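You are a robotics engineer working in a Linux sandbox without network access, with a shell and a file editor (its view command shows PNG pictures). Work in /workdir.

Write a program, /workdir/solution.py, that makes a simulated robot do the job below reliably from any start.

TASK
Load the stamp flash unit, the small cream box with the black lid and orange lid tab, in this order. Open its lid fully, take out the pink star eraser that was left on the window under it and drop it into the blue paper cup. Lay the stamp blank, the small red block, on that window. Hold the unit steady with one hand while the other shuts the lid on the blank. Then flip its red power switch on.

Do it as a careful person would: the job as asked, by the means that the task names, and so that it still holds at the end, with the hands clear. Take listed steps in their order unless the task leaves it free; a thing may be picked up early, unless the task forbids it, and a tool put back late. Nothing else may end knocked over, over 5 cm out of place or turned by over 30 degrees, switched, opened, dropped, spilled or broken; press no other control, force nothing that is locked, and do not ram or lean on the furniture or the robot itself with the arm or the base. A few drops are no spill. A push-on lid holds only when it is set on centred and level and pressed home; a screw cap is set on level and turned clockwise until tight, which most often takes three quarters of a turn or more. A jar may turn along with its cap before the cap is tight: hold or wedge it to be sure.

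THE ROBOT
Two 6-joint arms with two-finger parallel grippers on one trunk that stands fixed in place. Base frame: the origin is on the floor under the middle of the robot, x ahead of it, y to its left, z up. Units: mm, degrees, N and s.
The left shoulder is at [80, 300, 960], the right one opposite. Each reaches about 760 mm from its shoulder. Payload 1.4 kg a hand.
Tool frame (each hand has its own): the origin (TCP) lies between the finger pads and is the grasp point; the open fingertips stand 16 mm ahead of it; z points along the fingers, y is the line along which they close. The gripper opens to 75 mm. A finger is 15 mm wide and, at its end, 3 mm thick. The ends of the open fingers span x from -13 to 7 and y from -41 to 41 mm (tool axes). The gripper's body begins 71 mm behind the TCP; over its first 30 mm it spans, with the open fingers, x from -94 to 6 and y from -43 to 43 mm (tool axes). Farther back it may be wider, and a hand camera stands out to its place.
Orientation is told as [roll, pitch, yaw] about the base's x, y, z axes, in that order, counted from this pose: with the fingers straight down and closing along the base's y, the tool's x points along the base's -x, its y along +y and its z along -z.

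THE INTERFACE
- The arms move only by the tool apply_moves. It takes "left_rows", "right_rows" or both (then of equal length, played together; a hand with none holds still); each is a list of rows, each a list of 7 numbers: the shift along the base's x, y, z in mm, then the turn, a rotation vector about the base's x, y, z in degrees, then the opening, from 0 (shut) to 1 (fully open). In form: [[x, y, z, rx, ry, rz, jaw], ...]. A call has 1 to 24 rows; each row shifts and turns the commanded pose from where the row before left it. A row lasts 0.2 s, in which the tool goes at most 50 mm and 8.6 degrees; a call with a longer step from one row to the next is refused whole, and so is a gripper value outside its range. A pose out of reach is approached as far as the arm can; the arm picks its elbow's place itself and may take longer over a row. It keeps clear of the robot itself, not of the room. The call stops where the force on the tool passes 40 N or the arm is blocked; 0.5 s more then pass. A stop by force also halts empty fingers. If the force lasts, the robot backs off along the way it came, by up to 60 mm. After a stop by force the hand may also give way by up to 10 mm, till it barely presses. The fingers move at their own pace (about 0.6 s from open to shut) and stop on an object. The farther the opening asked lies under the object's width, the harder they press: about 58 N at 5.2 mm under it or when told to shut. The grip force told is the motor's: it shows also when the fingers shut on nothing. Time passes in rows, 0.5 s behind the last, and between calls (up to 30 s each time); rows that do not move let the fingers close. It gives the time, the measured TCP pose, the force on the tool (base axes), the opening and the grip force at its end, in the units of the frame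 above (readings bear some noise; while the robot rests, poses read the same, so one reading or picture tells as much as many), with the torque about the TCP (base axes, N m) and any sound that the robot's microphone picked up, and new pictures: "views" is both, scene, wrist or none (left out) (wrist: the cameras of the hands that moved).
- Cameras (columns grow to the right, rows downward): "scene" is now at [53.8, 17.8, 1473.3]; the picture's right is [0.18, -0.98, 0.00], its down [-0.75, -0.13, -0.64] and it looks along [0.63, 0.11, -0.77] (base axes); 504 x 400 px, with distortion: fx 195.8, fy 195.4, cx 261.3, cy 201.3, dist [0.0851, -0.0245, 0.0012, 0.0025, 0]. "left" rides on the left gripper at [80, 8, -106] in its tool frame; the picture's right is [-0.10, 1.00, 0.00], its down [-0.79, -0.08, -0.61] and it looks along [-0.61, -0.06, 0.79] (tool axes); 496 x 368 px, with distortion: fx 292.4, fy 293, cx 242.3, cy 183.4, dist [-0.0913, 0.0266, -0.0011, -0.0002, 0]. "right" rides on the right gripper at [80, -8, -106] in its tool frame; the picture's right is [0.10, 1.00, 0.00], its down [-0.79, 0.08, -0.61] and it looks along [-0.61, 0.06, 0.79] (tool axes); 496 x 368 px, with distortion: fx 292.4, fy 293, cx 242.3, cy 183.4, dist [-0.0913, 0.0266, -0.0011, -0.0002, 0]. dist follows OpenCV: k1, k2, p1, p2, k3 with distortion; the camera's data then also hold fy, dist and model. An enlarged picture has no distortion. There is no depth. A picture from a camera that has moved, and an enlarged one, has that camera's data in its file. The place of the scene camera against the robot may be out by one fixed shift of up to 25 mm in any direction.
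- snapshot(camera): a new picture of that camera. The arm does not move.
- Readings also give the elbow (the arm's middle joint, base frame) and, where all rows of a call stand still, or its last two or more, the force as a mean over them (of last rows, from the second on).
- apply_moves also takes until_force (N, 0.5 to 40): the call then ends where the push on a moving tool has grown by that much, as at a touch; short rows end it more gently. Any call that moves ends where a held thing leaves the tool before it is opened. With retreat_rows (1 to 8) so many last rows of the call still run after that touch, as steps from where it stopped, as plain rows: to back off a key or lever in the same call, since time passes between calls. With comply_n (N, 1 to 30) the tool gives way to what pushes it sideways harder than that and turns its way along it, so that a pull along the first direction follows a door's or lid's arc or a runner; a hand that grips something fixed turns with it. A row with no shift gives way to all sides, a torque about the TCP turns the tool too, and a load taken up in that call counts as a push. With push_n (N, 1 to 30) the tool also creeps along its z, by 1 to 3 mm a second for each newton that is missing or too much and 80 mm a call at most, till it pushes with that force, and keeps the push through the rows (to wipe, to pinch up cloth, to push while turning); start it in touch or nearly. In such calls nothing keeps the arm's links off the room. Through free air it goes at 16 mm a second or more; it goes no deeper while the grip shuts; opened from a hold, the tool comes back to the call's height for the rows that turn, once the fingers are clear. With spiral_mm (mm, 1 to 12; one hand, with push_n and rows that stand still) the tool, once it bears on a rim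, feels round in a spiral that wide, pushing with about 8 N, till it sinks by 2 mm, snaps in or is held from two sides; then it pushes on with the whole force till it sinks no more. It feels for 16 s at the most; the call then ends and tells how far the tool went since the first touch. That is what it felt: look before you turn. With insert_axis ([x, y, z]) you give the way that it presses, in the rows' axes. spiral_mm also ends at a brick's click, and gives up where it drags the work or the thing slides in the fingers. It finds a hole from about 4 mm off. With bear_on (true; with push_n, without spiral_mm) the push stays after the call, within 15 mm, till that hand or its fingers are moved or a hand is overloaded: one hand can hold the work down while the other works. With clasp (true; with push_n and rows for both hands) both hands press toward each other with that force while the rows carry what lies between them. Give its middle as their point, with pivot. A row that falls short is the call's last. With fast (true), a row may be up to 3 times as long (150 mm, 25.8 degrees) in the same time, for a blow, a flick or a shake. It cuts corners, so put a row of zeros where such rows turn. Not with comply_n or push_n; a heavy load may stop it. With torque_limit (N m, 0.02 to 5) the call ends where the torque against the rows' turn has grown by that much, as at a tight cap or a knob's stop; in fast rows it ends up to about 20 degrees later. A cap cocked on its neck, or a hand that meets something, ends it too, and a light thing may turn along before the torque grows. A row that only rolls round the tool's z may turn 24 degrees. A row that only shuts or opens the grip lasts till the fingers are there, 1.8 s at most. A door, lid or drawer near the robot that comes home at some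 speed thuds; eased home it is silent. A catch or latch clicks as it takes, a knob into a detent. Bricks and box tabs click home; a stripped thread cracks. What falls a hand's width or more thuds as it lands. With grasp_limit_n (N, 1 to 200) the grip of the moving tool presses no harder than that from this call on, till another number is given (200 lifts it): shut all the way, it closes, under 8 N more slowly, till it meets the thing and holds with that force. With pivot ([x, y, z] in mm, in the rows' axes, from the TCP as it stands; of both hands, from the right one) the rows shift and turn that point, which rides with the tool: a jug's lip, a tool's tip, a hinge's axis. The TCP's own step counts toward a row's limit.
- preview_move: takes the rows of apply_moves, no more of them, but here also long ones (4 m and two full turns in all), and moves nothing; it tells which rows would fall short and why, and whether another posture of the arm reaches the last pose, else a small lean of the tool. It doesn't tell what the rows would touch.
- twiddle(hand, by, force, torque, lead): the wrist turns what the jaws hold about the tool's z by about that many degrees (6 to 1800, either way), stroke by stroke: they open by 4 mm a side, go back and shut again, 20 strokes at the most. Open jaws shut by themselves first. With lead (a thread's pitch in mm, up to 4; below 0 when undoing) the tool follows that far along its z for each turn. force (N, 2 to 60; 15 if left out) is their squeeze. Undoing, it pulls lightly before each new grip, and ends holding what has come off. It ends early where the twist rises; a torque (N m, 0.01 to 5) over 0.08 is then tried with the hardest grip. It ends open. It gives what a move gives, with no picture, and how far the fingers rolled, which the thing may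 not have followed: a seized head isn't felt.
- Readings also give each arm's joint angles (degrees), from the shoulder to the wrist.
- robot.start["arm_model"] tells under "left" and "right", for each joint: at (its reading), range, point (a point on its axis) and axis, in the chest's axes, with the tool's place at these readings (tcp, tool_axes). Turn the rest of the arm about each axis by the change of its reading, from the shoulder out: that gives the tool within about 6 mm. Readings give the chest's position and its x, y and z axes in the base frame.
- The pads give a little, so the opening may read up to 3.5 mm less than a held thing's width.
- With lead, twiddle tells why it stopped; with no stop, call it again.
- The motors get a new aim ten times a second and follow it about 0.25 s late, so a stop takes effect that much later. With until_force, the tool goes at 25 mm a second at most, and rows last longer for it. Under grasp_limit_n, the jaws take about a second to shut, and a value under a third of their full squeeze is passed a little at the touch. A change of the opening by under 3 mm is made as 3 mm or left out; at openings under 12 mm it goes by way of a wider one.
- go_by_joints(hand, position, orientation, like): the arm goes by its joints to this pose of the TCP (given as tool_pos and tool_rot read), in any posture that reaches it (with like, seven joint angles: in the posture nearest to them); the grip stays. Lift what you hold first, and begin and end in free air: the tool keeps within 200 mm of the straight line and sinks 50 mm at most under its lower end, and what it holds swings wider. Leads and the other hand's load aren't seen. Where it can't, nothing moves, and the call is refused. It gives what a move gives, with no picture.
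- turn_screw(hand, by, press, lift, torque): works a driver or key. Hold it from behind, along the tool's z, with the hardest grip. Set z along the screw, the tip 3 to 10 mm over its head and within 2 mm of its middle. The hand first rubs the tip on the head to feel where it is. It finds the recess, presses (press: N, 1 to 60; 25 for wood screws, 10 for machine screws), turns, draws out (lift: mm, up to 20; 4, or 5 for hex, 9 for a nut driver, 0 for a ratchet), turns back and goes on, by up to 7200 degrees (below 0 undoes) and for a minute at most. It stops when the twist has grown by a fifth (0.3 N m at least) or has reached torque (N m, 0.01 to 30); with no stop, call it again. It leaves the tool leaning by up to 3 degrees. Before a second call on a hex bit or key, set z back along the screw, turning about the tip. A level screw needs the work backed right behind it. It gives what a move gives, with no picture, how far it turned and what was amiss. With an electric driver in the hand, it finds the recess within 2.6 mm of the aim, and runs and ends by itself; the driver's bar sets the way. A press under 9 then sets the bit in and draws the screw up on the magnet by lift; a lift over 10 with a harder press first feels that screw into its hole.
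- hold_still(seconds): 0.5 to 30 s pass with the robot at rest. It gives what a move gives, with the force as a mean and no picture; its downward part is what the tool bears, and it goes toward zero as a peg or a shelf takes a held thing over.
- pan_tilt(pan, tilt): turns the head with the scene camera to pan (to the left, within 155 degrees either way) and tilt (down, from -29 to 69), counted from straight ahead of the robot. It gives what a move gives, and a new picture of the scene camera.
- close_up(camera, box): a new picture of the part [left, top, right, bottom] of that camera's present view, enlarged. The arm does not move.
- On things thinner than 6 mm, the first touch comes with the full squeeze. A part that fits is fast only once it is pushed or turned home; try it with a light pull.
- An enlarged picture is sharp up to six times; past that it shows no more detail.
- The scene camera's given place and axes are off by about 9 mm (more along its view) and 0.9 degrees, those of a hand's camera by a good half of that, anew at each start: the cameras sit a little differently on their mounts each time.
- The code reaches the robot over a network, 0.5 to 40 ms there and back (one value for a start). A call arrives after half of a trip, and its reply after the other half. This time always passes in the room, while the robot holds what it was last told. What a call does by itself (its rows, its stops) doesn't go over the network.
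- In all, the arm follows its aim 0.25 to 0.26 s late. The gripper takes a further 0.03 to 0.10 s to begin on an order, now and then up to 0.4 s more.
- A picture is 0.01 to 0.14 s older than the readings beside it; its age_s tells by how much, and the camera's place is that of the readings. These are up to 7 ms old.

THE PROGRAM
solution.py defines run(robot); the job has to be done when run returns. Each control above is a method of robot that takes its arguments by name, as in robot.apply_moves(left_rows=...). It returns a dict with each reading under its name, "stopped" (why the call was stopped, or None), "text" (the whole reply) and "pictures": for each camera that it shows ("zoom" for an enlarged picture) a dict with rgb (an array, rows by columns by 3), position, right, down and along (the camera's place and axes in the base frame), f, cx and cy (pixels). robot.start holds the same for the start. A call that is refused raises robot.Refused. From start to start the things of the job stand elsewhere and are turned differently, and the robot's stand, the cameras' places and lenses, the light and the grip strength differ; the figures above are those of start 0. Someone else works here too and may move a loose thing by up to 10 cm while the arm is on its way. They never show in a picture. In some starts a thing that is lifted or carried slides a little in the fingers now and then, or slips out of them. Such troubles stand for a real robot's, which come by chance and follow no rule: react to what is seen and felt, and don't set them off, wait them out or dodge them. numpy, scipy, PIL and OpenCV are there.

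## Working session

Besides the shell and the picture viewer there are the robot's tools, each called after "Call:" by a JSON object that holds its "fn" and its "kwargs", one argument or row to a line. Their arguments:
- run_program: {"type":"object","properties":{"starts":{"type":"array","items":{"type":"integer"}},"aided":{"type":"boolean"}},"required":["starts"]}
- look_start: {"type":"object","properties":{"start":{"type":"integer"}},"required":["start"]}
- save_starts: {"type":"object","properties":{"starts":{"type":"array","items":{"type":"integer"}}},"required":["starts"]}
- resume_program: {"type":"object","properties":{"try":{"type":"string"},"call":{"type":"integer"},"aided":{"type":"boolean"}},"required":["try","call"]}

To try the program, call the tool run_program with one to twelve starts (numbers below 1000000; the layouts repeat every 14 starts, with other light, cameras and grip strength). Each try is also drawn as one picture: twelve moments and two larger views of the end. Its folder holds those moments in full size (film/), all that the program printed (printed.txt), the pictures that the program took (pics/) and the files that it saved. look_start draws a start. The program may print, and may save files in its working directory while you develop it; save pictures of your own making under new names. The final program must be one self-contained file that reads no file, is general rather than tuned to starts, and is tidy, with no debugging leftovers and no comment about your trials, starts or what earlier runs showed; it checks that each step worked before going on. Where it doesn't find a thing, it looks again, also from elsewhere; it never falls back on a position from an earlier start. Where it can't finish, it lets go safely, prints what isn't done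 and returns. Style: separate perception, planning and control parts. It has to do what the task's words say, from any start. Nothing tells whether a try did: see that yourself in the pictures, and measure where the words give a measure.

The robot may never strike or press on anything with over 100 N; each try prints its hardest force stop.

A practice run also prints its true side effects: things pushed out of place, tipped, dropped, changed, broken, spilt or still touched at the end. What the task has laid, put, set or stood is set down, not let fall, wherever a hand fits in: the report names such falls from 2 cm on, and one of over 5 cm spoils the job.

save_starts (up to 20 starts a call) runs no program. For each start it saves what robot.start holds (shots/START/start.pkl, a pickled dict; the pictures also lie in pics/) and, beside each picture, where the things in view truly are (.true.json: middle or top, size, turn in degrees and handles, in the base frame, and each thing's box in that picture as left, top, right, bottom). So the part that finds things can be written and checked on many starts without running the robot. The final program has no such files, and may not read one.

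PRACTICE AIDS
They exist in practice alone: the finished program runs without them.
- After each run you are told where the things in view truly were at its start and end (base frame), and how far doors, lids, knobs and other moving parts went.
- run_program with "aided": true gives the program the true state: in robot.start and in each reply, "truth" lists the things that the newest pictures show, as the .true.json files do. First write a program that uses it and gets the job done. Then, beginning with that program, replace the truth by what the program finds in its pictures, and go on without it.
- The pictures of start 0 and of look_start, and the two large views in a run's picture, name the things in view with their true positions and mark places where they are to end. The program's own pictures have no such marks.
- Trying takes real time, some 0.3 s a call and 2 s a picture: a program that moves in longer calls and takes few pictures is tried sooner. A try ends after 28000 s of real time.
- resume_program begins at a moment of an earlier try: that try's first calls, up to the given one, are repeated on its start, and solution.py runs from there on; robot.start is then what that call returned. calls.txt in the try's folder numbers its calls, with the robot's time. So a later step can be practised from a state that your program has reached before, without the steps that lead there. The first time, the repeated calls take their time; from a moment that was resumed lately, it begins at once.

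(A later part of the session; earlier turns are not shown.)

```bash
cd /workdir; cat src/a_geometry.py src/b_shapes.py src/c_fitting.py
```

```text
"""Loads the stamp flash unit: lid up, eraser into the cup, blank onto the window, lid down, power on.

The scene camera finds the things on the bench. Each hand finds out where it truly is by fitting a model
of the unit to its own camera's picture. Lengths are in mm, angles in degrees.
"""
import contextlib
import copy
import functools
import itertools
from collections import namedtuple

import cv2
import numpy as np
from scipy.ndimage import map_coordinates
from scipy.optimize import lsq_linear
from scipy.spatial import cKDTree
from scipy.spatial.transform import Rotation

# ======================================================================================================
# Geometry
# ======================================================================================================

X, Y, Z = np.eye(3)
FINGERS_DOWN = np.diag([-1.0, 1.0, -1.0])
SIDES = {"left": 1, "right": -1}


class Trouble(Exception):
    """A step did not work out."""


def norm(v):
    return np.linalg.norm(v, axis=-1)


def direction(v):
    return v / np.maximum(norm(v), 1e-9)[..., None]


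def turn(vector):
    """Rotation matrix of a rotation vector."""
    return cv2.Rodrigues(np.radians(np.asarray(vector, float)))[0]


def turn_between(start, end):
    """Rotation vector that takes one orientation into another."""
    return Rotation.from_matrix(end @ start.T).as_rotvec(degrees=True)


def heading(v):
    return np.degrees(np.arctan2(v[1], v[0]))


def wrap(angle, period=360.0):
    return (angle + period / 2) % period - period / 2


def pointing(azimuth, tilt):
    """Tool orientation with level jaws, the fingers raised from straight down by tilt towards azimuth."""
    return turn(Z * azimuth) @ turn(-Y * tilt) @ FINGERS_DOWN


class Pose:
    """A place p and an orientation R."""

    def __init__(self, p=(0, 0, 0), R=np.eye(3)):
        self.p, self.R = np.array(p, float), np.array(R, float)

    def __matmul__(self, other):
        return Pose(self.p + self.R @ other.p, self.R @ other.R)

    def at(self, points):
        """Points of this frame, in the outer frame."""
        return np.asarray(points, float) @ self.R.T + self.p

    def local(self, points):
        """Points of the outer frame, in this frame."""
        return (np.asarray(points, float) - self.p) @ self.R

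    def inverse(self):
        return Pose(-self.R.T @ self.p, self.R.T)

    def moved(self, shift, rotation=(0, 0, 0)):
        return Pose(self.p + shift, turn(rotation) @ self.R)

    def towards(self, other, share):
        return self.moved((other.p - self.p) * share, turn_between(self.R, other.R) * share)

    @property
    def yaw(self):
        return heading(self.R[:, 0])


# ======================================================================================================
# Shapes of the things. A part's shade names the picture channel in which it stands out.
# ======================================================================================================


class Box:
    """A box with rounded edges."""

    def __init__(self, name, frame, low, high, rounding=0.0, shade=None):
        low, high = np.array(low, float), np.array(high, float)
        self.name, self.shade, self.rounding = name, shade, rounding
        self.pose, self.half = Pose(frame.at((low + high) / 2), frame.R), (high - low) / 2

    def outline(self, eye, step):
        """Points of the silhouette as seen from eye, with outward normals and tangents (own frame)."""
        core, found = np.maximum(self.half - self.rounding, 0), []
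        for k, a, b in itertools.product(range(3), (-1, 1), (-1, 1)):
            i, j = (k + 1) % 3, (k + 2) % 3
            away = np.array([a * eye[i] - core[i], b * eye[j] - core[j]])
            if core[k] < 1.2 or norm(away) <= self.rounding:
                continue
            for side in (-1, 1):
                angle = np.arctan2(away[1], away[0]) + side * np.arccos(self.rounding / norm(away))
                if min(np.cos(angle), np.sin(angle)) < 0:
                    continue
                normal, corner = np.zeros(3), np.zeros(3)
                normal[[i, j]], corner[[i, j]] = (a * np.cos(angle), b * np.sin(angle)), (a * core[i], b * core[j])
                corner, along = corner + self.rounding * normal, np.eye(3)[k] * max(core[k] - 1, 1)
                found.append(along_edge(corner - along, corner + along, normal, step))
        return found

    def hides(self, eye, points):
        start, ray = self.pose.local(eye), (points - eye) @ self.pose.R + 1e-9
        half = self.half - 0.3 * self.rounding - 0.05
        a, b = (-half - start) / ray, (half - start) / ray
        enter, leave = np.minimum(a, b).max(1), np.maximum(a, b).min(1)
        return (enter < leave) & (enter < 0.999) & (leave > 0)

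    def distance(self, points):
        over = np.abs(self.pose.local(points)) - (self.half - self.rounding)
        return norm(np.maximum(over, 0)) + np.minimum(over.max(-1), 0) - self.rounding


class Cone(Box):
    """An upright cylinder or cut-off cone."""

    def __init__(self, name, frame, foot, height, radii, shade=None):
        half = np.array([max(radii), max(radii), 0])
        super().__init__(name, frame, foot - half, foot + half + Z * height, 0.0, shade)
        self.radii = radii

    def outline(self, eye, step):
        angles = np.linspace(0, 2 * np.pi, max(16, int(9 * self.half[0] / step)), endpoint=False)
        out = np.c_[np.cos(angles), np.sin(angles), 0 * angles]
        foot, top = out * self.radii[0] - Z * self.half[2], out * self.radii[1] + Z * self.half[2]
        wall = direction(np.cross(np.cross(Z, out), top - foot))
        facing, found = ((eye - foot) * wall).sum(1) > 0, []
        for ring, cap_faces in ((foot, eye[2] < -self.half[2]), (top, eye[2] > self.half[2])):
            on = facing != cap_faces
            tangents = np.cross(Z, out[on])
            normals = direction(np.cross(tangents, ring[on] - eye))
            found.append((ring[on], normals * np.sign((normals * ring[on]).sum(1))[:, None], tangents))
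        if self.half[2] > 10:
            for k in np.flatnonzero(facing != np.roll(facing, 1)):
                found.append(along_edge((foot[k] + foot[k - 1]) / 2, (top[k] + top[k - 1]) / 2, wall[k], step))
        return found

    def distance(self, points):
        own = self.pose.local(points)
        radius = np.interp(own[..., 2], [-self.half[2], self.half[2]], self.radii)
        over = np.stack([norm(own[..., :2]) - radius, np.abs(own[..., 2]) - self.half[2]], -1)
        return norm(np.maximum(over, 0)) + np.minimum(over.max(-1), 0)


class Star(Box):
    """A flat five-pointed star with one point along its x."""

    def __init__(self, name, frame, outer, inner, height, shade):
        super().__init__(name, frame, (-outer, -outer, 0), (outer, outer, height), 0.0, shade)
        angles = np.radians(np.arange(10) * 36)
        self.corners = np.c_[np.cos(angles), np.sin(angles), 0 * angles] * np.tile([outer, inner], 5)[:, None]

    def covers(self, own):
        """Whether points of its own frame lie in the star."""
        radius, angle = norm(own[..., :2]), np.abs(wrap(np.arctan2(own[..., 1], own[..., 0]), 0.4 * np.pi))
        outward = np.cross(self.corners[1] - self.corners[0], Z)
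        within = radius * (np.cos(angle) * outward[0] + np.sin(angle) * outward[1]) < self.corners[0] @ outward
        return within & (np.abs(own[..., 2]) < self.half[2])

    def outline(self, eye, step):
        up, edges = Z * self.half[2], []
        for a, b in zip(self.corners, np.roll(self.corners, -1, 0)):
            edges += [(a + up, b + up), (a - up, b - up)]
        found = []
        for a, b in edges + [(corner - up, corner + up) for corner in self.corners[::2]]:
            across = direction(np.cross(b - a, a - eye))
            points, normals, tangents = along_edge(a, b, across, step / 2)
            sights = points[:, None] + direction(points - eye)[:, None] * np.arange(-36, 36, 0.7)[:, None]
            ahead, behind = (self.covers(sights + side * across).any(1) for side in (1, -1))
            on = ahead != behind
            found.append((points[on], (normals * np.where(behind, 1, -1)[:, None])[on], tangents[on]))
        return found

    def hides(self, eye, points):
        own = self.pose.local(points)
        sights = own[:, None] + direction(self.pose.local(eye) - own)[:, None] * np.arange(1, 160, 2.5)[:, None]
        return self.covers(sights).any(1)


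class Finger:
    """The outline of one finger as the hand's own camera sees it (tool frame)."""

    name, shade, pose = "finger", "dark", Pose()
    OUTER = [(6.5, 0.6, 16), (6.5, 1.9, 16), (6.5, 2.2, 14), (6.5, 6.5, -10.5), (6.5, 23.6, -52)]
    INNER = [(-8.4, -0.85, 11), (-39.1, 1.1, -22)]
    SHADOW = [(6.5, 0, 16), (6.5, 2, 16), (6.5, 6.5, -11), (6.5, 24, -52), (6.5, 24, -72), (-70, 0, -72),
              (-60, 0, -42), (-6, -1, 14)]

    def __init__(self, side, gap):
        self.place = lambda points: (np.array(points, float) + Y * gap / 2) * [1, side, 1]

    def outline(self, eye, step):
        outer, inside, found = self.place(self.OUTER), self.place((6.5, 1, -20)), []
        for a, b in (outer[0:2], outer[2:4], outer[3:5], self.place(self.INNER)):
            normal = direction(np.cross(b - a, a - eye))
            found.append(along_edge(a, b, -normal * np.sign(normal @ (inside - a)), step))
        return found

    def hides(self, eye, points):
        return np.zeros(len(points), bool)


def along_edge(a, b, normal, step):
    count = max(2, int(norm(b - a) / step))
    points = a + np.outer((np.arange(count) + 0.5) / count, b - a)
    return points, np.tile(normal, (count, 1)), np.tile(direction(b - a), (count, 1))


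# The unit's frame: origin on the bench under its middle, x along the hinge, y to its back.
UNIT_TOP = 80.0
WINDOW = np.array([0.0, 5.0, UNIT_TOP])
WINDOW_HALF = np.array([54.8, 39.7])
TAB = np.array([0.0, -59.0, 120.0])
HINGE = np.array([0.0, 85.0, 110.0])
SWITCH = np.array([-70.0, -90.0, 42.0])
LID_HALF_WIDTH, LID_THICKNESS, LID_OPEN = 64.2, 16.0, 100.0
LEVER_OFF, LEVER_ON = -24.0, 24.0
BOLD_PARTS = ("lid", "tab", "button", "display", "plate", "lever")
CUP_RADIUS, CUP_HEIGHT = 37.4, 70.0


def lid_frame(unit, angle):
    return unit @ Pose(HINGE, turn(-X * angle))


def lever_frame(unit, angle):
    return unit @ Pose(SWITCH, turn(-X * angle))


def unit_parts(unit, lid_angle, lever_angle):
    lid, lever = lid_frame(unit, lid_angle), lever_frame(unit, lever_angle)
    return [Box("body", unit, (-100, -90, 5.5), (100, 90, UNIT_TOP), 10, "pale"),
            Box("lid", lid, (-LID_HALF_WIDTH, -129.5, -6.6), (LID_HALF_WIDTH, 4, 9.5), 4, "dark"),
            Box("tab", lid, (-28.6, -159, -1), (28.6, -130, 10.5), 2, "orange"),
            Box("hinge", unit, (-60, 75, UNIT_TOP), (60, 91, 100), 1),
            Box("window", unit, WINDOW - [*WINDOW_HALF, 0], WINDOW + [*WINDOW_HALF, 0.3], 0, "dark"),
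            Cone("button", unit, np.array([70, -64, UNIT_TOP]), 7.2, (10.3, 10.3), "orange"),
            Box("display", unit, (-38.6, -90.8, 33.3), (18.2, -90, 57.7), 0, "dark"),
            Box("plate", unit, (-82.5, -90.5, 17.5), (-57.5, -90, 66.8), 0, "dark"),
            Box("lever", lever, (-7, -27, -2.7), (7, -5, 2.7), 2, "red")]


def blank_parts(frame):
    return [Box("blank", frame, (-26.5, -15.3, 7.5), (26.5, 15.3, 22.8), 3, "red"),
            Box("blank foot", frame, (-24.8, -13.8, 0), (24.8, 13.8, 8), 1.5, "grey")]


def eraser_parts(frame):
    return [Star("eraser", frame, 18.7, 8.6, 13.5, "pink")]


def cup_parts(frame):
    return [Cone("cup", frame, np.zeros(3), CUP_HEIGHT, (28, CUP_RADIUS), "blue")]


def blinds(parts):
    """The same parts, only hiding what lies behind them."""
    parts = [copy.copy(part) for part in parts]
    for part in parts:
        part.shade = None
    return parts
# ======================================================================================================
# Perception: pictures, and fitting shapes to their edges
# ======================================================================================================


class View:
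    """A picture with its camera. free marks the pixels that the robot's own hand leaves open."""

    def __init__(self, picture):
        axes = np.array([picture["right"], picture["down"], picture["along"]], float).T
        self.pose = Pose(picture["position"], Rotation.from_matrix(axes).as_matrix())
        self.rgb = np.asarray(picture["rgb"])
        self.size = np.array(self.rgb.shape[1::-1])
        self.focal = np.array([picture["f"], picture.get("fy", picture["f"])], float)
        self.centre = np.array([picture["cx"], picture["cy"]], float)
        self.distortion = np.array(picture.get("dist", np.zeros(5)), float)
        self.free = np.ones(self.rgb.shape[:2], bool)
        self.channels = {}

    def seen_from(self, pose):
        view = copy.copy(self)
        view.pose = pose
        return view

    def project(self, points):
        own = self.pose.local(points)
        x, y = (np.clip(own[..., k] / np.maximum(own[..., 2], 1.0), -2, 2) for k in (0, 1))
        k1, k2, p1, p2, _ = self.distortion
        r2 = np.minimum(x * x + y * y, 2.5)
        gain = 1 + k1 * r2 + k2 * r2 * r2
        return np.stack([x * gain + 2 * p1 * x * y + p2 * (r2 + 2 * x * x),
                         y * gain + p1 * (r2 + 2 * y * y) + 2 * p2 * x * y], -1) * self.focal + self.centre

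    def rays(self, pixels):
        pixels = (np.asarray(pixels, float) - self.centre) / self.focal
        flat = cv2.undistortPoints(pixels.reshape(-1, 1, 2), np.eye(3), self.distortion).reshape(-1, 2)
        return direction(np.c_[flat, np.ones(len(flat))] @ self.pose.R.T).reshape(pixels.shape[:-1] + (3,))

    def on_level(self, pixels, height):
        """Where the pixels' rays meet the level plane at that height."""
        rays = self.rays(pixels)
        return self.pose.p + rays * ((height - self.pose.p[2]) / np.minimum(rays[..., 2:], -1e-3))

    def shows(self, pixels, border=3):
        inside = ((pixels >= border) & (pixels <= self.size - 1 - border)).all(-1)
        column, row = np.moveaxis(np.clip(np.round(pixels), 0, self.size - 1).astype(int), -1, 0)
        return inside & self.free[row, column]

    def channel(self, shade, blur):
        """Contrast of logarithms, so that its steps depend little on the light."""
        if (shade, blur) not in self.channels:
            logs = np.log(cv2.GaussianBlur(self.rgb.astype(np.float32), (0, 0), blur) + 25)
            self.channels[shade, blur] = logs @ np.array(SHADES[shade], np.float32)
        return self.channels[shade, blur]

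    def sample(self, shade, points):
        """The channel's values where these points appear."""
        pixels = self.project(points)
        return map_coordinates(self.channel(shade, 0.6), [pixels[..., 1], pixels[..., 0]], order=1, mode="nearest")


SHADES = {"dark": (-1 / 3, -1 / 3, -1 / 3), "orange": (1, -0.5, -0.5), "red": (1, -1, 0), "pale": (-2, 0, 2),
          "blue": (-1, 0, 1), "pink": (0.4, -1, 0.6), "grey": (-0.93, -0.33, 0.26)}


class Outline:
    """Points on the visible silhouettes of some parts, with their pixels and outward picture normals."""

    def __init__(self, view, parts, step):
        found = [(np.zeros((0, 3)), np.zeros(0, int), np.zeros((0, 2)), np.zeros((0, 2)))]
        for index, part in enumerate(parts):
            edges = part.outline(part.pose.local(view.pose.p), step) if part.shade else []
            if not edges:
                continue
            own, normals, tangents = (np.vstack(a) for a in zip(*edges))
            points = part.pose.at(own)
            pixels = view.project(points)
            across = direction(view.project(part.pose.at(own + tangents)) - pixels)[:, ::-1] * [-1, 1]
            across *= np.sign(((view.project(part.pose.at(own + normals)) - pixels) * across).sum(1))[:, None]
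            keep = ((pixels > 3) & (pixels < view.size - 4)).all(1)
            for other in parts:
                if other is not part:
                    keep &= ~other.hides(view.pose.p, points)
            found.append((own[keep], np.full(keep.sum(), index), pixels[keep], across[keep]))
        self.own, self.part, self.pixels, self.normals = (np.concatenate(a) for a in zip(*found))
        self.shades = np.array([str(part.shade) for part in parts])[self.part]
        self.names = np.array([part.name for part in parts])[self.part]

    def reproject(self, view, parts):
        axes, places = (np.array([getattr(part.pose, k) for part in parts])[self.part] for k in "Rp")
        return view.project(np.einsum("nij,nj->ni", axes, self.own) + places)

    def nearest_edges(self, view, reach, blur):
        """The pixel and the strength of the best edge across each point."""
        steps = np.arange(-reach - 1, reach + 1.01, 0.5)
        probes = self.pixels[:, None] + steps[:, None] * self.normals[:, None]
        profile = np.zeros(probes.shape[:2])
        for shade in np.unique(self.shades):
            on = self.shades == shade
            profile[on] = map_coordinates(view.channel(shade, blur), [probes[on, :, 1], probes[on, :, 0]],
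                                          order=1, mode="nearest")
        drop, steps = (profile[:, :-4] - profile[:, 4:]) * max(blur, 1), steps[2:-2]
        drop = np.where((self.shades == "pale")[:, None], np.abs(drop), drop) * view.shows(probes[:, 2:-2], 0)
        best = np.clip((drop * (1 - 0.3 * (steps / reach) ** 2)).argmax(1), 1, len(steps) - 2)
        before, peak, after = (drop[np.arange(len(best)), best + k] for k in (-1, 0, 1))
        offset = steps[best] + 0.5 * np.clip(0.5 * (before - after) / np.minimum(before - 2 * peak + after, -1e-6), -1, 1)
        return self.pixels + self.normals * offset[:, None], peak * (before > 0) * (after > 0)

    def likely_shifts(self, view, reach, count):
        """The shifts of the whole outline, within reach pixels, that lay it best on the picture's edges."""
        stride = max(1, reach // 20)
        blur, grid, pad = 1.5 * stride, np.arange(-reach, reach + 1, stride), reach + 2
        score, free = np.zeros((len(grid), len(grid))), np.pad(view.free, pad)
        for shade in np.unique(self.shades):
            on = self.shades == shade
            down, right = (np.pad(g, pad) * free * blur * 4 for g in np.gradient(view.channel(shade, blur)))
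            for (column, row), (nx, ny) in zip(np.round(self.pixels[on]).astype(int) + pad, self.normals[on]):
                near = np.s_[row - reach:row + reach + 1:stride, column - reach:column + reach + 1:stride]
                drop, askew = -(right[near] * nx + down[near] * ny), np.abs(right[near] * ny - down[near] * nx)
                score += np.clip((0.7 * np.abs(drop) if shade == "pale" else drop) - askew, 0, 0.4)
        for _ in range(count):
            i, j = np.unravel_index(score.argmax(), score.shape)
            score[max(0, i - 4):i + 5, max(0, j - 4):j + 5] = 0
            yield np.array([grid[j], grid[i]], float)


class Fit:
    """Fits parameters so that the parts' outlines lie on the picture's edges.

    model(x) gives the view and the parts for the parameters x, whose prior mean is zero. spread holds
    their prior standard deviations, or a square root of their covariance.
    """

    STAGES = ((14, 2.5), (10, 2.0), (6, 1.2), (4, 0.8), (3, 0.8))

    def __init__(self, model, spread, reach, step=5.0, guesses=3):
        self.root = np.diag(spread).astype(float) if np.ndim(spread) == 1 else spread
        self.model, self.step = (lambda z: model(self.root @ z)), step
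        start = np.zeros(self.root.shape[1])
        self.x, self.covariance, self.score, self.matched = self.root @ start, self.root @ self.root.T, 0.0, {}
        view, parts = self.model(start)
        outline = Outline(view, parts, step)
        if len(outline.part) < 8:
            return
        self.refine(start, [stage for stage in self.STAGES if stage[0] <= reach])
        for shift in outline.likely_shifts(view, reach, guesses):
            weights = np.full(len(outline.part), 0.02)
            self.refine(self.solve(start, outline, outline.pixels + shift, weights, 30)[0],
                        [stage for stage in self.STAGES if stage[0] <= reach])

    def solve(self, z, outline, targets, weights, slack):
        def misses(at):
            return ((outline.reproject(*self.model(at)) - targets) * outline.normals).sum(1)

        miss, change = misses(z), np.zeros(len(z))
        slopes = np.stack([(misses(z + d) - miss) / 0.01 for d in np.eye(len(z)) * 0.01], 1)
        for scale, power in ((3, 1), (1, 1), (1, 2), (1, 2), (1, 2), (1, 2)):
            trust = weights / (1 + ((miss + slopes @ change) / (slack * scale)) ** 2) ** power
            information = slopes.T @ (slopes * trust[:, None]) + np.eye(len(z))
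            change = -np.linalg.solve(information, slopes.T @ (trust * miss) + z)
        return z + change, miss + slopes @ change, information

    def refine(self, z, stages):
        for reach, blur in stages:
            view, parts = self.model(z)
            outline = Outline(view, parts, self.step)
            if len(outline.part) < 8:
                return
            targets, strength = outline.nearest_edges(view, reach, blur)
            weights = np.clip(strength / 0.15, 0, 1) * (strength > 0.03) * np.where(outline.shades == "pale", 0.3, 1)
            z, miss, information = self.solve(z, outline, targets, weights / 4, reach / 3)
        score = (weights * np.exp(-miss ** 2 / 2)).sum() - 0.25 * z @ z
        if score > self.score:
            self.x, self.score = self.root @ z, score
            self.covariance = self.root @ np.linalg.inv(information) @ self.root.T
            shown, good = view.shows(outline.pixels), (np.abs(miss) < 1.3) & (strength > 0.04)
            self.matched = {name: (good[on].sum(), on.sum()) for name in np.unique(outline.names)
                            for on in [shown & (outline.names == name)]}

    def share(self, *names):
        """The share of these parts' visible outline (of all, if none is named) that lies on edges."""
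        counts = [self.matched.get(name, (0, 0)) for name in names or self.matched]
        return sum(c[0] for c in counts) / max(sum(c[1] for c in counts), 4)
```

```bash
cd /workdir; cat src/d_finding.py src/f_arm.py
```

```text
# ======================================================================================================
# Perception: finding the things
# ======================================================================================================

WORK_AREA = ((280, 940), (-620, 620))
USUAL_BENCH_HEIGHT = 880.0


class Thing:
    """A loose thing. place lies under its middle on its support; rest tells which of its sides is down."""

    def __init__(self, name, shape, size, period, rests=(Pose(),)):
        self.name, self.shape, self.size, self.period, self.rests = name, shape, size, period, rests
        self.place, self.rest, self.shade = None, rests[0], shape(Pose())[0].shade
        self.tried = []

    @property
    def frame(self):
        return self.place @ self.rest

    @property
    def upright(self):
        return self.rest is self.rests[0]

    def shifted(self, x):
        return self.place.moved((x[0], x[1], 0), Z * x[2])

    def parts(self, x=(0, 0, 0)):
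        return self.shape(self.shifted(x) @ self.rest)

    def corners(self):
        """The corners of the boxes round its parts, in its own frame."""
        signs = np.array(list(itertools.product((-1, 1), repeat=3)))
        return np.vstack([part.pose.at(signs * part.half) for part in self.shape(Pose())])

    def share(self, fit):
        return fit.share(*(part.name for part in self.shape(Pose())))


class Bench:
    """What is known about the things on the bench."""

    def __init__(self):
        self.unit, self.lid, self.lever = None, 0.0, LEVER_OFF
        self.cup = Thing("cup", cup_parts, 75, 1)
        self.eraser = Thing("eraser", eraser_parts, 30, 72, (Pose(), Pose((6.7, 0, 15.1), turn(Y * -90))))
        self.blank = Thing("blank", blank_parts, 42, 180,
                           (Pose(), Pose((0, 0, 22.8), turn(X * 180)),
                            *(Pose((0, 11.5 * way, 15.3), turn(X * 90 * way)) for way in (1, -1)),
                            *(Pose((-11.5 * way, 0, 26.5), turn(Y * 90 * way)) for way in (1, -1))))

    def fixture(self, lid=None):
        return unit_parts(self.unit, self.lid if lid is None else lid, self.lever)

    def loose(self, but=None):
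        things = (self.cup, self.eraser, self.blank)
        return [part for thing in things if thing.place and thing is not but for part in thing.parts()]

    def obstacles(self, but=None):
        top = Box("bench", Pose(self.unit.p), (-900, -1200, -60), (900, 1200, 0))
        return [top, *self.fixture(), *self.loose(but)]

    def level_under(self, point):
        """The height of the surface under the point: the unit's top or the bench."""
        body = self.fixture()[0]
        return self.unit.p[2] + UNIT_TOP * (np.abs(self.unit.local(point)[:2]) < body.half[:2]).all()


def spots(view, shade, height, size, count):
    """Places on a level plane where a patch of that shade and size stands out, with their contrast."""
    cell, found = 4.0, []
    grid = np.stack(np.meshgrid(*(np.arange(*span, cell) for span in WORK_AREA), [height]), -1)[:, :, 0]
    plan, shown = view.sample(shade, grid), view.shows(view.project(grid))
    contrast = (cv2.GaussianBlur(plan, (0, 0), size / 4 / cell) - cv2.GaussianBlur(plan, (0, 0), size / cell)) * shown
    while len(found) < count and contrast.max() > 0.06:
        found.append((contrast.max(), grid.reshape(-1, 3)[contrast.argmax()]))
        contrast[norm(grid - found[-1][1]) < 1.2 * size] = 0
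    return found


def unit_guesses(view):
    """Poses of the shut unit, likeliest first: an orange patch at a dark square on something pale."""
    lid = [(u, v, TAB[2]) for u in (-50, 0, 50) for v in (-32, 20, 75)]
    rim = [(-85, -40, 75), (-85, 10, 75), (-85, -78, 75), (-40, -82, 75), (85, -30, 75), (85, 20, 75)]

    def likeness(unit):
        dark = np.percentile(view.sample("dark", unit.at(lid)), 20) - np.median(view.sample("dark", unit.at(rim)))
        orange = view.sample("orange", unit.at([TAB]))[0] - np.median(view.sample("orange", unit.at(rim)))
        return min(dark, orange) + 0.2 * dark

    turns = [turn(Z * yaw) for yaw in range(0, 360, 5)]
    guesses = [max((Pose(spot - R @ TAB, R) for R in turns), key=likeness)
               for _, spot in spots(view, "orange", USUAL_BENCH_HEIGHT + TAB[2], 45, 14)]
    return sorted(guesses, key=likeness, reverse=True)[:3]


def fit_unit(view, bench, lid_angles):
    """Updates the unit's place and its lid's angle from a picture. Tells whether it matched."""
    def model(lid):
        return lambda x: (view, unit_parts(bench.unit.moved((x[0], x[1], 0), Z * x[2]), lid + x[3], bench.lever)
                          + blinds(bench.loose()))

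    for lid in lid_angles:
        fit = Fit(model(lid), [45, 45, 8, 6], 140)
        if fit.share() > 0.65 and fit.share("lid", "tab") > 0.55:
            bench.unit, bench.lid = bench.unit.moved((fit.x[0], fit.x[1], 0), Z * fit.x[2]), lid + fit.x[3]
            return True
    return False


def fit_lever(view, bench):
    """Updates the angle of the switch's lever from a picture. Tells whether it matched."""
    def model(lever):
        return lambda x: (view, unit_parts(bench.unit.moved(x[:3]), bench.lid, lever + x[3]))

    fits = {lever: Fit(model(lever), [1.5, 1.5, 1.5, 8], 14, 2.0, 1) for lever in (LEVER_OFF, 0, LEVER_ON)}
    lever, fit = max(fits.items(), key=lambda entry: entry[1].share("lever"))
    if fit.share("lever") > 0.55:
        bench.lever = lever + fit.x[3]
    return fit.share("lever") > 0.55


def fit_thing(view, bench, thing, spot):
    """Looks for the thing near a spot on its support, in every turn and on each side. Tells whether it is there."""
    trial, screens, found = copy.copy(thing), blinds(bench.fixture()), []
    for trial.rest in thing.rests:
        for yaw in range(0, thing.period if trial.upright else 180, 24):
            trial.place = Pose(spot, turn(Z * yaw))
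            fit = Fit(lambda x: (view, trial.parts(x) + screens), [12, 12, 15], 55, 3.0, 1)
            found.append((fit.share() - 0.03 * (not trial.upright), trial.shifted(fit.x), trial.rest))
    share, place, rest = max(found, key=lambda entry: entry[0])
    if share > 0.64:
        thing.place, thing.rest = place, rest
    return share > 0.64


def locate(thing, bench, view, enlarge):
    """Finds a loose thing on the bench or on the unit. enlarge(point, radius) gives a closer picture."""
    middle, candidates = 0.7 * thing.corners()[:, 2].max(), []
    for level in bench.unit.p[2] + np.array([0, UNIT_TOP]):
        for contrast, spot in spots(view, thing.shade, level + middle, thing.size, 10):
            hidden = any(part.hides(view.pose.p, spot[None])[0] for part in bench.fixture())
            if not hidden and abs(bench.level_under(spot) - level) < 1:
                nearness = np.exp(-norm((spot - (thing.place or bench.unit).p)[:2]) / 150)
                candidates.append((contrast * (1 + 4 * nearness), spot))
    for _, spot in sorted(candidates, key=lambda entry: -entry[0])[:6]:
        if fit_thing(enlarge(spot, 60 + thing.size), bench, thing, spot - Z * middle):
            return True
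    return False


def pink_in_cup(view, cup):
    """Whether something much redder than the cup shows through its mouth."""
    grid = np.stack(np.meshgrid(np.arange(-40, 41), np.arange(-40, 41), [CUP_HEIGHT]), -1).reshape(-1, 3)
    mouth = cup.place.at(grid[norm(grid[:, :2]) < CUP_RADIUS - 3])
    redness = view.sample("red", mouth[view.shows(view.project(mouth))])
    return len(redness) > 500 and (redness > np.percentile(redness, 25) + 0.4).sum() > 30


def on_window(bench, thing):
    """Whether the thing lies upright and wholly on the window."""
    corners = bench.unit.local(thing.frame.at(thing.corners())) - WINDOW
    return thing.upright and abs(corners[:, 2].min()) < 3 and (np.abs(corners[:, :2]) < WINDOW_HALF).all()
class Arm:
    """The kinematics of one arm."""

    JOINTS = [0, 1, 3, 4, 5, 6]
    STIFFNESS = np.array([1400, 1400, 1400, 350, 250, 250])  # N mm a degree
    FRICTION = np.array([0.18, 0.6, 0.38, 0.22, 0.15, 0.2])  # degrees by which a moving joint trails

    def __init__(self, start, side):
        model = start["arm_model"][side]
        chest = Pose(start["chest position"], np.array(start["chest axes"], float).T)
        self.home, self.limits = np.array(model["at"])[self.JOINTS], np.array(model["range"])[self.JOINTS]
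        self.points = chest.at(np.array(model["point"])[self.JOINTS])
        self.axes = direction(np.array(model["axis"])[self.JOINTS] @ chest.R.T)
        self.tool = chest @ Pose(model["tcp"], Rotation.from_matrix(np.array(model["tool_axes"]).T).as_matrix())

    def chain(self, joints):
        """The tool's pose, and a point on each joint's axis with that axis."""
        R, p, points, axes = np.eye(3), np.zeros(3), [], []
        for point, axis, angle in zip(self.points, self.axes, joints - self.home):
            points.append(R @ point + p)
            axes.append(R @ axis)
            step = turn(axis * angle)
            R, p = R @ step, p + R @ (point - step @ point)
        return Pose(p, R) @ self.tool, np.array(points), np.array(axes)

    def forward(self, joints):
        return self.chain(joints)[0]

    def azimuth(self, point):
        """The heading of the arm's plane when the tool is at that point."""
        return heading(np.asarray(point) - self.points[0])

    def levers(self, joints):
        """How far the tool moves for a radian of each joint."""
        pose, points, axes = self.chain(joints)
        return np.cross(axes, pose.p - points)

    def give(self, joints, force):
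        """How far the soft joints have to be commanded beyond their place for the tool to exert a force."""
        return self.levers(joints) @ force / self.STIFFNESS

    def correction(self, joints, shift, sense):
        """A small change of the joints that shifts the tool about so, with no large joint turning against sense."""
        slopes = np.r_[np.radians(self.levers(joints).T), 0.7 * self.chain(joints)[2].T, 0.7 * np.eye(6)]
        back = np.where(np.arange(6) < 3, 1e-3, 2.0)
        bounds = -np.where(sense < 0, 2.0, back), np.where(sense > 0, 2.0, back)
        return lsq_linear(slopes, np.r_[shift, np.zeros(9)], bounds).x

    def seed(self, goal):
        return np.array([self.azimuth(goal.p) * self.axes[0, 2], 35, 60, 35, 90, 0])

    def inverse(self, goal, seed):
        """Joint angles for the goal, near the seed, and by how much they miss it (mm)."""
        joints = np.array(seed, float)
        for _ in range(40):
            pose, points, axes = self.chain(joints)
            miss = np.r_[goal.p - pose.p, 200 * np.radians(turn_between(pose.R, goal.R))]
            if norm(miss) < 0.1:
                break
            slopes = np.r_[np.cross(axes, pose.p - points).T, 200 * axes.T]
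            step = np.degrees(np.linalg.solve(slopes.T @ slopes + 25 * np.eye(6), slopes.T @ miss))
            joints = joints + step * min(1, 20 / np.abs(step).max())
            joints[2] = max(joints[2], 12)
        return joints, norm(miss)
```

```bash
cd /workdir; cat src/g_planning.py
```

```text
FULL_GAP = 75.0
FINGERTIP = np.array([6.5, 0.0, 16.0])
FORK_RADIUS, FORK_DEPTH, FORK_GAP = 110.0, 17.0, 25.0
SUPPORTS = ("bench", "body", "window")
Grasp = namedtuple("Grasp", "hand pose width release pitch")


@functools.cache
def hand_points(side, gap):
    """Points on the hull of the fingers, the gripper's body, the wrist and the camera (tool frame)."""
    def line(*corners):
        corners = np.array(corners, float)
        return np.vstack([np.linspace(a, b, int(norm(b - a) / 10) + 2) for a, b in zip(corners, corners[1:])])

    def block(low, high):
        grid = np.stack(np.meshgrid(*(np.linspace(a, b, int((b - a) / 22) + 2) for a, b in zip(low, high))), -1)
        return grid[(np.isclose(grid, low) | np.isclose(grid, high)).any(-1)]

    finger = np.vstack([line((6.5, 24, -72), (6.5, 24, -52), (6.5, 6.5, -10.5), (6.5, 2, 16), (-8.4, 2, 13),
                             (-60, 0, -42), (-70, 0, -72)), line((6.5, 0, 16), (6.5, 0, -72)),
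                        line((-8.4, 2, 13), (-60, 17, -45), (-70, 19, -72)),
                        line((6.5, 24, -52), (-60, 17, -45))]) + Y * gap / 2
    camera = np.array([88, 9 * SIDES[side], -117])
    return np.vstack([finger, finger * [1, -1, 1], block((-94, -43, -101), (6, 43, -71)),
                      block((-80, -36, -210), (-8, 36, -123)), block(camera - 14, camera + 14),
                      line((6, 0, -125), camera - Z * 8)])


class Sweep:
    """The room that a moving hand takes up, with a margin."""

    name = "hand"

    def __init__(self, points, margin):
        self.tree, self.margin = cKDTree(points), margin

    def distance(self, points):
        return self.tree.query(points)[0] - self.margin


def clearance(points, pose, obstacles, touching=()):
    """The least distance to the obstacles. The fingers' ends may come near the parts named in touching."""
    placed, behind = pose.at(points), points[:, 2] < -45
    return min((part.distance(placed[behind] if part.name in touching else placed).min() for part in obstacles),
               default=1000.0)


def effort(hand, pose, points, obstacles, touching=()):
    """How awkward a pose is, from the arm's stretch and the room round the hand; infinite if impossible."""
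    room = clearance(points, pose, obstacles, touching)
    joints = hand.joints_for(pose, margin=4) if room > 1 else None
    if joints is None:
        return np.inf
    return max(0, 48 - joints[2]) ** 2 / 25 + max(0, 16 - room) ** 2 / 8


def cheapest(options, what):
    cost, choice = min(options, key=lambda option: option[0], default=(np.inf, None))
    if not np.isfinite(cost):
        raise Trouble(f"found no way to {what}")
    return choice


def nearest_hand(hands, point):
    return min(hands, key=lambda hand: norm(hand.arm.points[0] - point))


def tilt_of(pose):
    return np.degrees(np.arccos(-pose.R[2, 2]))


def tip_pose(point, azimuth, tilt):
    """The tool pose that puts the fingers' lowest corner at the point."""
    R = pointing(azimuth, tilt)
    return Pose(point - R @ FINGERTIP, R)


def grip_pose(point, azimuth, tilt):
    """The tool pose whose pads are centred just above the point."""
    return tip_pose(point + turn(Z * azimuth) @ X * np.clip(0.3 * (tilt - 36), -5, 12), azimuth, tilt)


def hover(pose, height=60.0):
    return pose.moved(Z * height - 0.55 * height * pose.R[:, 2] * [1, 1, 0])


def plan_route(hand, goal, points, obstacles):
    """Motor angles to the goal; the arm is raised at the shoulder as far as it takes to pass the obstacles."""
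    start, end = hand.aim, hand.joints_for(goal, margin=0)
    if end is None:
        raise Trouble(f"the {hand.side} hand cannot reach {np.round(goal.p)}")

    def room(pose):
        return clearance(points, pose, obstacles)

    def free(joints, slope):
        pose = hand.pose_at(joints)
        return room(pose) > min(28, *(at_end - 2 + slope * norm(pose.p - place) for place, at_end in ends))

    ends, up = [(pose.p, room(pose)) for pose in (hand.pose_at(start), goal)], -np.eye(6)[1]
    lifts = sorted(itertools.product((0, 2.5, 5, 8, 12, 17, 23), repeat=2), key=sum)
    for slope, (first, last) in itertools.product((0.4, 0.12, 0), lifts):
        route = [start, start + up * first, end + up * last, end]
        if all(free(joints, slope) for a, b in zip(route, route[1:])
               for joints in np.linspace(a, b, int(np.abs(b - a).max() / 2) + 2)):
            return route[1:]
    raise Trouble(f"found no free way for the {hand.side} hand")


def plan_outlook(hand, bench):
    """A pose well clear of the unit from which the hand's camera sees it."""
    azimuth, points = hand.arm.azimuth(bench.unit.p), hand_points(hand.side, FULL_GAP)
    spot = bench.unit.p + turn(Z * azimuth) @ [-165, 0, 175]
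    poses = ((tilt, Pose(spot, pointing(azimuth, tilt))) for tilt in range(35, 71, 5))
    return cheapest(((effort(hand, pose, points, bench.obstacles()) + tilt / 2, pose) for tilt, pose in poses),
                    "look at the unit")


def plan_peek(hand, bench, target, elevation):
    """A pose from which the hand's camera looks down on the target at that angle."""
    azimuth, points, options = hand.arm.azimuth(target), hand_points(hand.side, FULL_GAP), []
    eye = target + turn(Z * azimuth) @ turn(Y * elevation) @ [-270, 0, 0]
    for tilt, roll in itertools.product(range(10, 66, 10), range(-105, 106, 35)):
        R = pointing(azimuth, tilt) @ turn(Z * roll)
        pose = Pose(eye - R @ hand.mount.p, R)
        right, down, along = (pose @ hand.mount).local(target)
        if abs(right) < 0.7 * along and -0.5 * along < down < -0.1 * along:
            options.append((effort(hand, pose, points, bench.obstacles()) + abs(roll) / 30, pose))
    return cheapest(options, "look from above")


def plan_fork(hands, bench):
    """The hand that swings the lid, and which side edge of the lid (-1 or 1) it takes between its fingers."""
    def cost(hand, edge):
        points = hand_points(hand.side, FORK_GAP)
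        return sum(effort(hand, fork_pose(hand, bench.unit, edge, angle, depth), points, bench.obstacles()[:1])
                   for angle in (0, 50, LID_OPEN + 5) for depth in (-45, FORK_DEPTH))

    return cheapest(((cost(hand, edge), (hand, edge)) for hand in hands for edge in (-1, 1)), "reach the lid")


def fork_pose(hand, unit, edge, angle, depth):
    """The fingers astride a side edge of the lid, dipping a little so that the lower one clears the body."""
    lid = lid_frame(unit, angle)
    point = lid.at((edge * (LID_HALF_WIDTH - depth + 8), -FORK_RADIUS, 1.5))
    R = lid.R @ np.array([Y, -edge * Z, -edge * X]).T
    swerve = np.clip(wrap(hand.arm.azimuth(point) - heading(R[:, 2])), -12, 12) * np.sin(np.radians(angle))
    R = turn(Z * swerve) @ turn(-edge * unit.R[:, 1] * 12 * np.cos(np.radians(angle))) @ R
    return Pose(point - R[:, 2] * 8, R)


def loose_fork_gap(angle):
    """The opening that slips on and off the lid; when it is shut, the body leaves less room under it."""
    return 37.0 if angle < 15 else 46.0


def fork_angle(unit, pose):
    """The angle round the hinge at which the fingers' ends stand."""
    _, back, up = unit.local(pose.at(Z * 8)) - HINGE
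    return np.degrees(np.arctan2(up, -back) - 1.5 / FORK_RADIUS)


def plan_hold(hand, bench, other, edge):
    """Where the shut fingers bear on the unit's top, clear of the swinging lid and of the other hand."""
    angles, fork = np.arange(-4, 70, 6), hand_points(other.side, loose_fork_gap(0))
    swept = [fork_pose(other, bench.unit, edge, a, d).at(fork) for a in angles for d in (-45, -15, FORK_DEPTH)]
    moving = [Sweep(np.vstack(swept), 8), *(part for angle in angles[1:8] for part in bench.fixture(angle)[1:3])]
    points, options = hand_points(hand.side, 0), []
    for u, swerve, tilt in itertools.product(range(-64, -43, 4), range(-15, 46, 10), range(45, 76, 5)):
        spot = bench.unit.at((u, -74, UNIT_TOP))
        pose = tip_pose(spot, hand.arm.azimuth(spot) + swerve * -SIDES[hand.side], tilt)
        room = clearance(points, pose, moving)
        cost = effort(hand, pose, points, bench.obstacles(), SUPPORTS) if room > 2 else np.inf
        options.append((cost - min(room, 25) + (swerve / 25) ** 2 + tilt / 15, pose))
    return cheapest(options, "hold the unit")


def plan_flip(hands, bench):
    """The hand, and its pose with one open finger under the lever and the other above the unit's top."""
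    spot, options = bench.unit.at(SWITCH + [0, -18, -24]), []
    obstacles = [part for part in bench.obstacles() if part.name not in ("lever", "plate", "display")]
    for hand, side, swerve, tilt in itertools.product(hands, (-1, 1), range(-30, 31, 6), (62, 65, 68, 71)):
        R = pointing(bench.unit.yaw + 90 + swerve, tilt) @ turn(Z * 90 * side)
        pose = Pose(spot - R @ [-1, -np.sign(R[2, 1]) * FULL_GAP / 2, 9], R)
        cost = sum(effort(hand, at, hand_points(hand.side, FULL_GAP), obstacles, ("body",))
                   for at in (pose, drawn_back(pose, 35)))
        options.append((cost + (swerve / 10) ** 2 + ((tilt - 68) / 4) ** 2, (hand, pose)))
    return cheapest(options, "reach the switch")


def drawn_back(pose, distance):
    return pose.moved(-distance * pose.R[:, 2])


def grips(thing):
    """The headings from which a hand can take the thing, with the width between the jaws."""
    if thing.name == "eraser" and thing.upright:
        return [(thing.place.yaw + 90 + 36 * k, 34.0) for k in range(10)]
    extent = np.ptp(thing.rest.at(thing.corners()), axis=0)
    return [(thing.place.yaw + 90 * k, extent[1 - k % 2]) for k in range(4)]


def off_tipping(thing, azimuth):
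    """How far the heading is off one from which raising the fingers rolls a fallen thing towards its foot."""
    _, across, up = thing.frame.R.T
    if thing.upright:
        return 0.0
    return wrap(azimuth - heading(up)) if abs(up[2]) < 0.5 else wrap(azimuth - heading(across), 180)


def open_gap(width):
    return min(width + 26, FULL_GAP)


def plan_grasp(hands, bench, thing, target, pitch=0):
    """The hand and grasp that take the thing and let it go just above the target, tipped by about pitch.

    A fallen thing that is not tipped is turned on the way, so that it can be tipped next.
    """
    obstacles, options, tilts = bench.obstacles(but=thing), [], np.arange(10, 86, 5)
    spot = thing.place.p + Z * (2 if thing is bench.eraser else 5)

    @functools.cache
    def arrival(hand, swerve):
        poses = (grip_pose(target + Z * 6, hand.arm.azimuth(target) + swerve, tilt) for tilt in tilts)
        return np.array([effort(hand, pose, hand_points(hand.side, 60), obstacles, (*SUPPORTS, "cup")) for pose in poses])

    for hand, (azimuth, width) in itertools.product(hands, grips(thing)):
        swerve, off = wrap(azimuth - hand.arm.azimuth(spot)), off_tipping(thing, azimuth)
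        if abs(swerve) > 62 or (pitch and abs(off) > 45) or np.isinf(arrival(hand, 0)).all():
            continue
        points = hand_points(hand.side, open_gap(width))
        for turned, tilt in itertools.product({0, round(np.clip(off, -45, 45))}, tilts):
            pose, change = grip_pose(spot, azimuth, tilt), np.abs(tilts - tilt - pitch)
            ends = arrival(hand, turned) + np.where(change <= 30, (change / 9) ** 2, np.inf)
            cost = effort(hand, pose, points, obstacles, SUPPORTS) + ends.min()
            if np.isfinite(cost):
                cost += effort(hand, hover(pose), points, obstacles) / 2
                cost += (swerve / 25) ** 2 + ((tilt - 40) / 15) ** 2 + width / 15 + abs(off - turned) / 6
                cost += 8 * sum(norm(old.p - pose.p) + 2 * norm(turn_between(old.R, pose.R)) < 25 for old in thing.tried)
                release = Pose(target, pointing(hand.arm.azimuth(target) + turned, tilts[ends.argmin()]))
                options.append((cost, Grasp(hand, pose, width, release, pitch)))
    return cheapest(options, f"take the {thing.name} there")


def release_pose(hand, release):
    """The tool pose, turned like release, that has the held thing's middle above it and its lowest corner level with it."""
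    corners = hand.hold.at(hand.load.corners()) @ release.R.T
    return release.moved(-np.array([*corners[:, :2].mean(0), corners[:, 2].min()]))


def drop_pose(hand, bench, tilt):
    """The lowest tool pose above the cup's rim that leaves the hand room, tilted about as wished."""
    points, obstacles, options = hand_points(hand.side, 60), bench.obstacles(but=hand.load), []
    for height, change in itertools.product(range(14, 55, 8), range(-10, 31, 5)):
        above = bench.cup.place.at(Z * (CUP_HEIGHT + height))
        pose = release_pose(hand, Pose(above, pointing(hand.arm.azimuth(above), tilt + change)))
        options.append((effort(hand, pose, points, obstacles) + height / 2 + (change / 9) ** 2, pose))
    return cheapest(options, "reach the cup")


def plan_carry(hands, bench, thing, target, stopover, pitch=0):
    """A grasp that brings the thing to the target or else to the stopover, if possible with the hand nearest that."""
    for choice in ((hands, bench, thing, target, pitch), ([nearest_hand(hands, stopover)], bench, thing, stopover)):
        with contextlib.suppress(Trouble):
            return plan_grasp(*choice)
    return plan_grasp(hands, bench, thing, stopover)
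```

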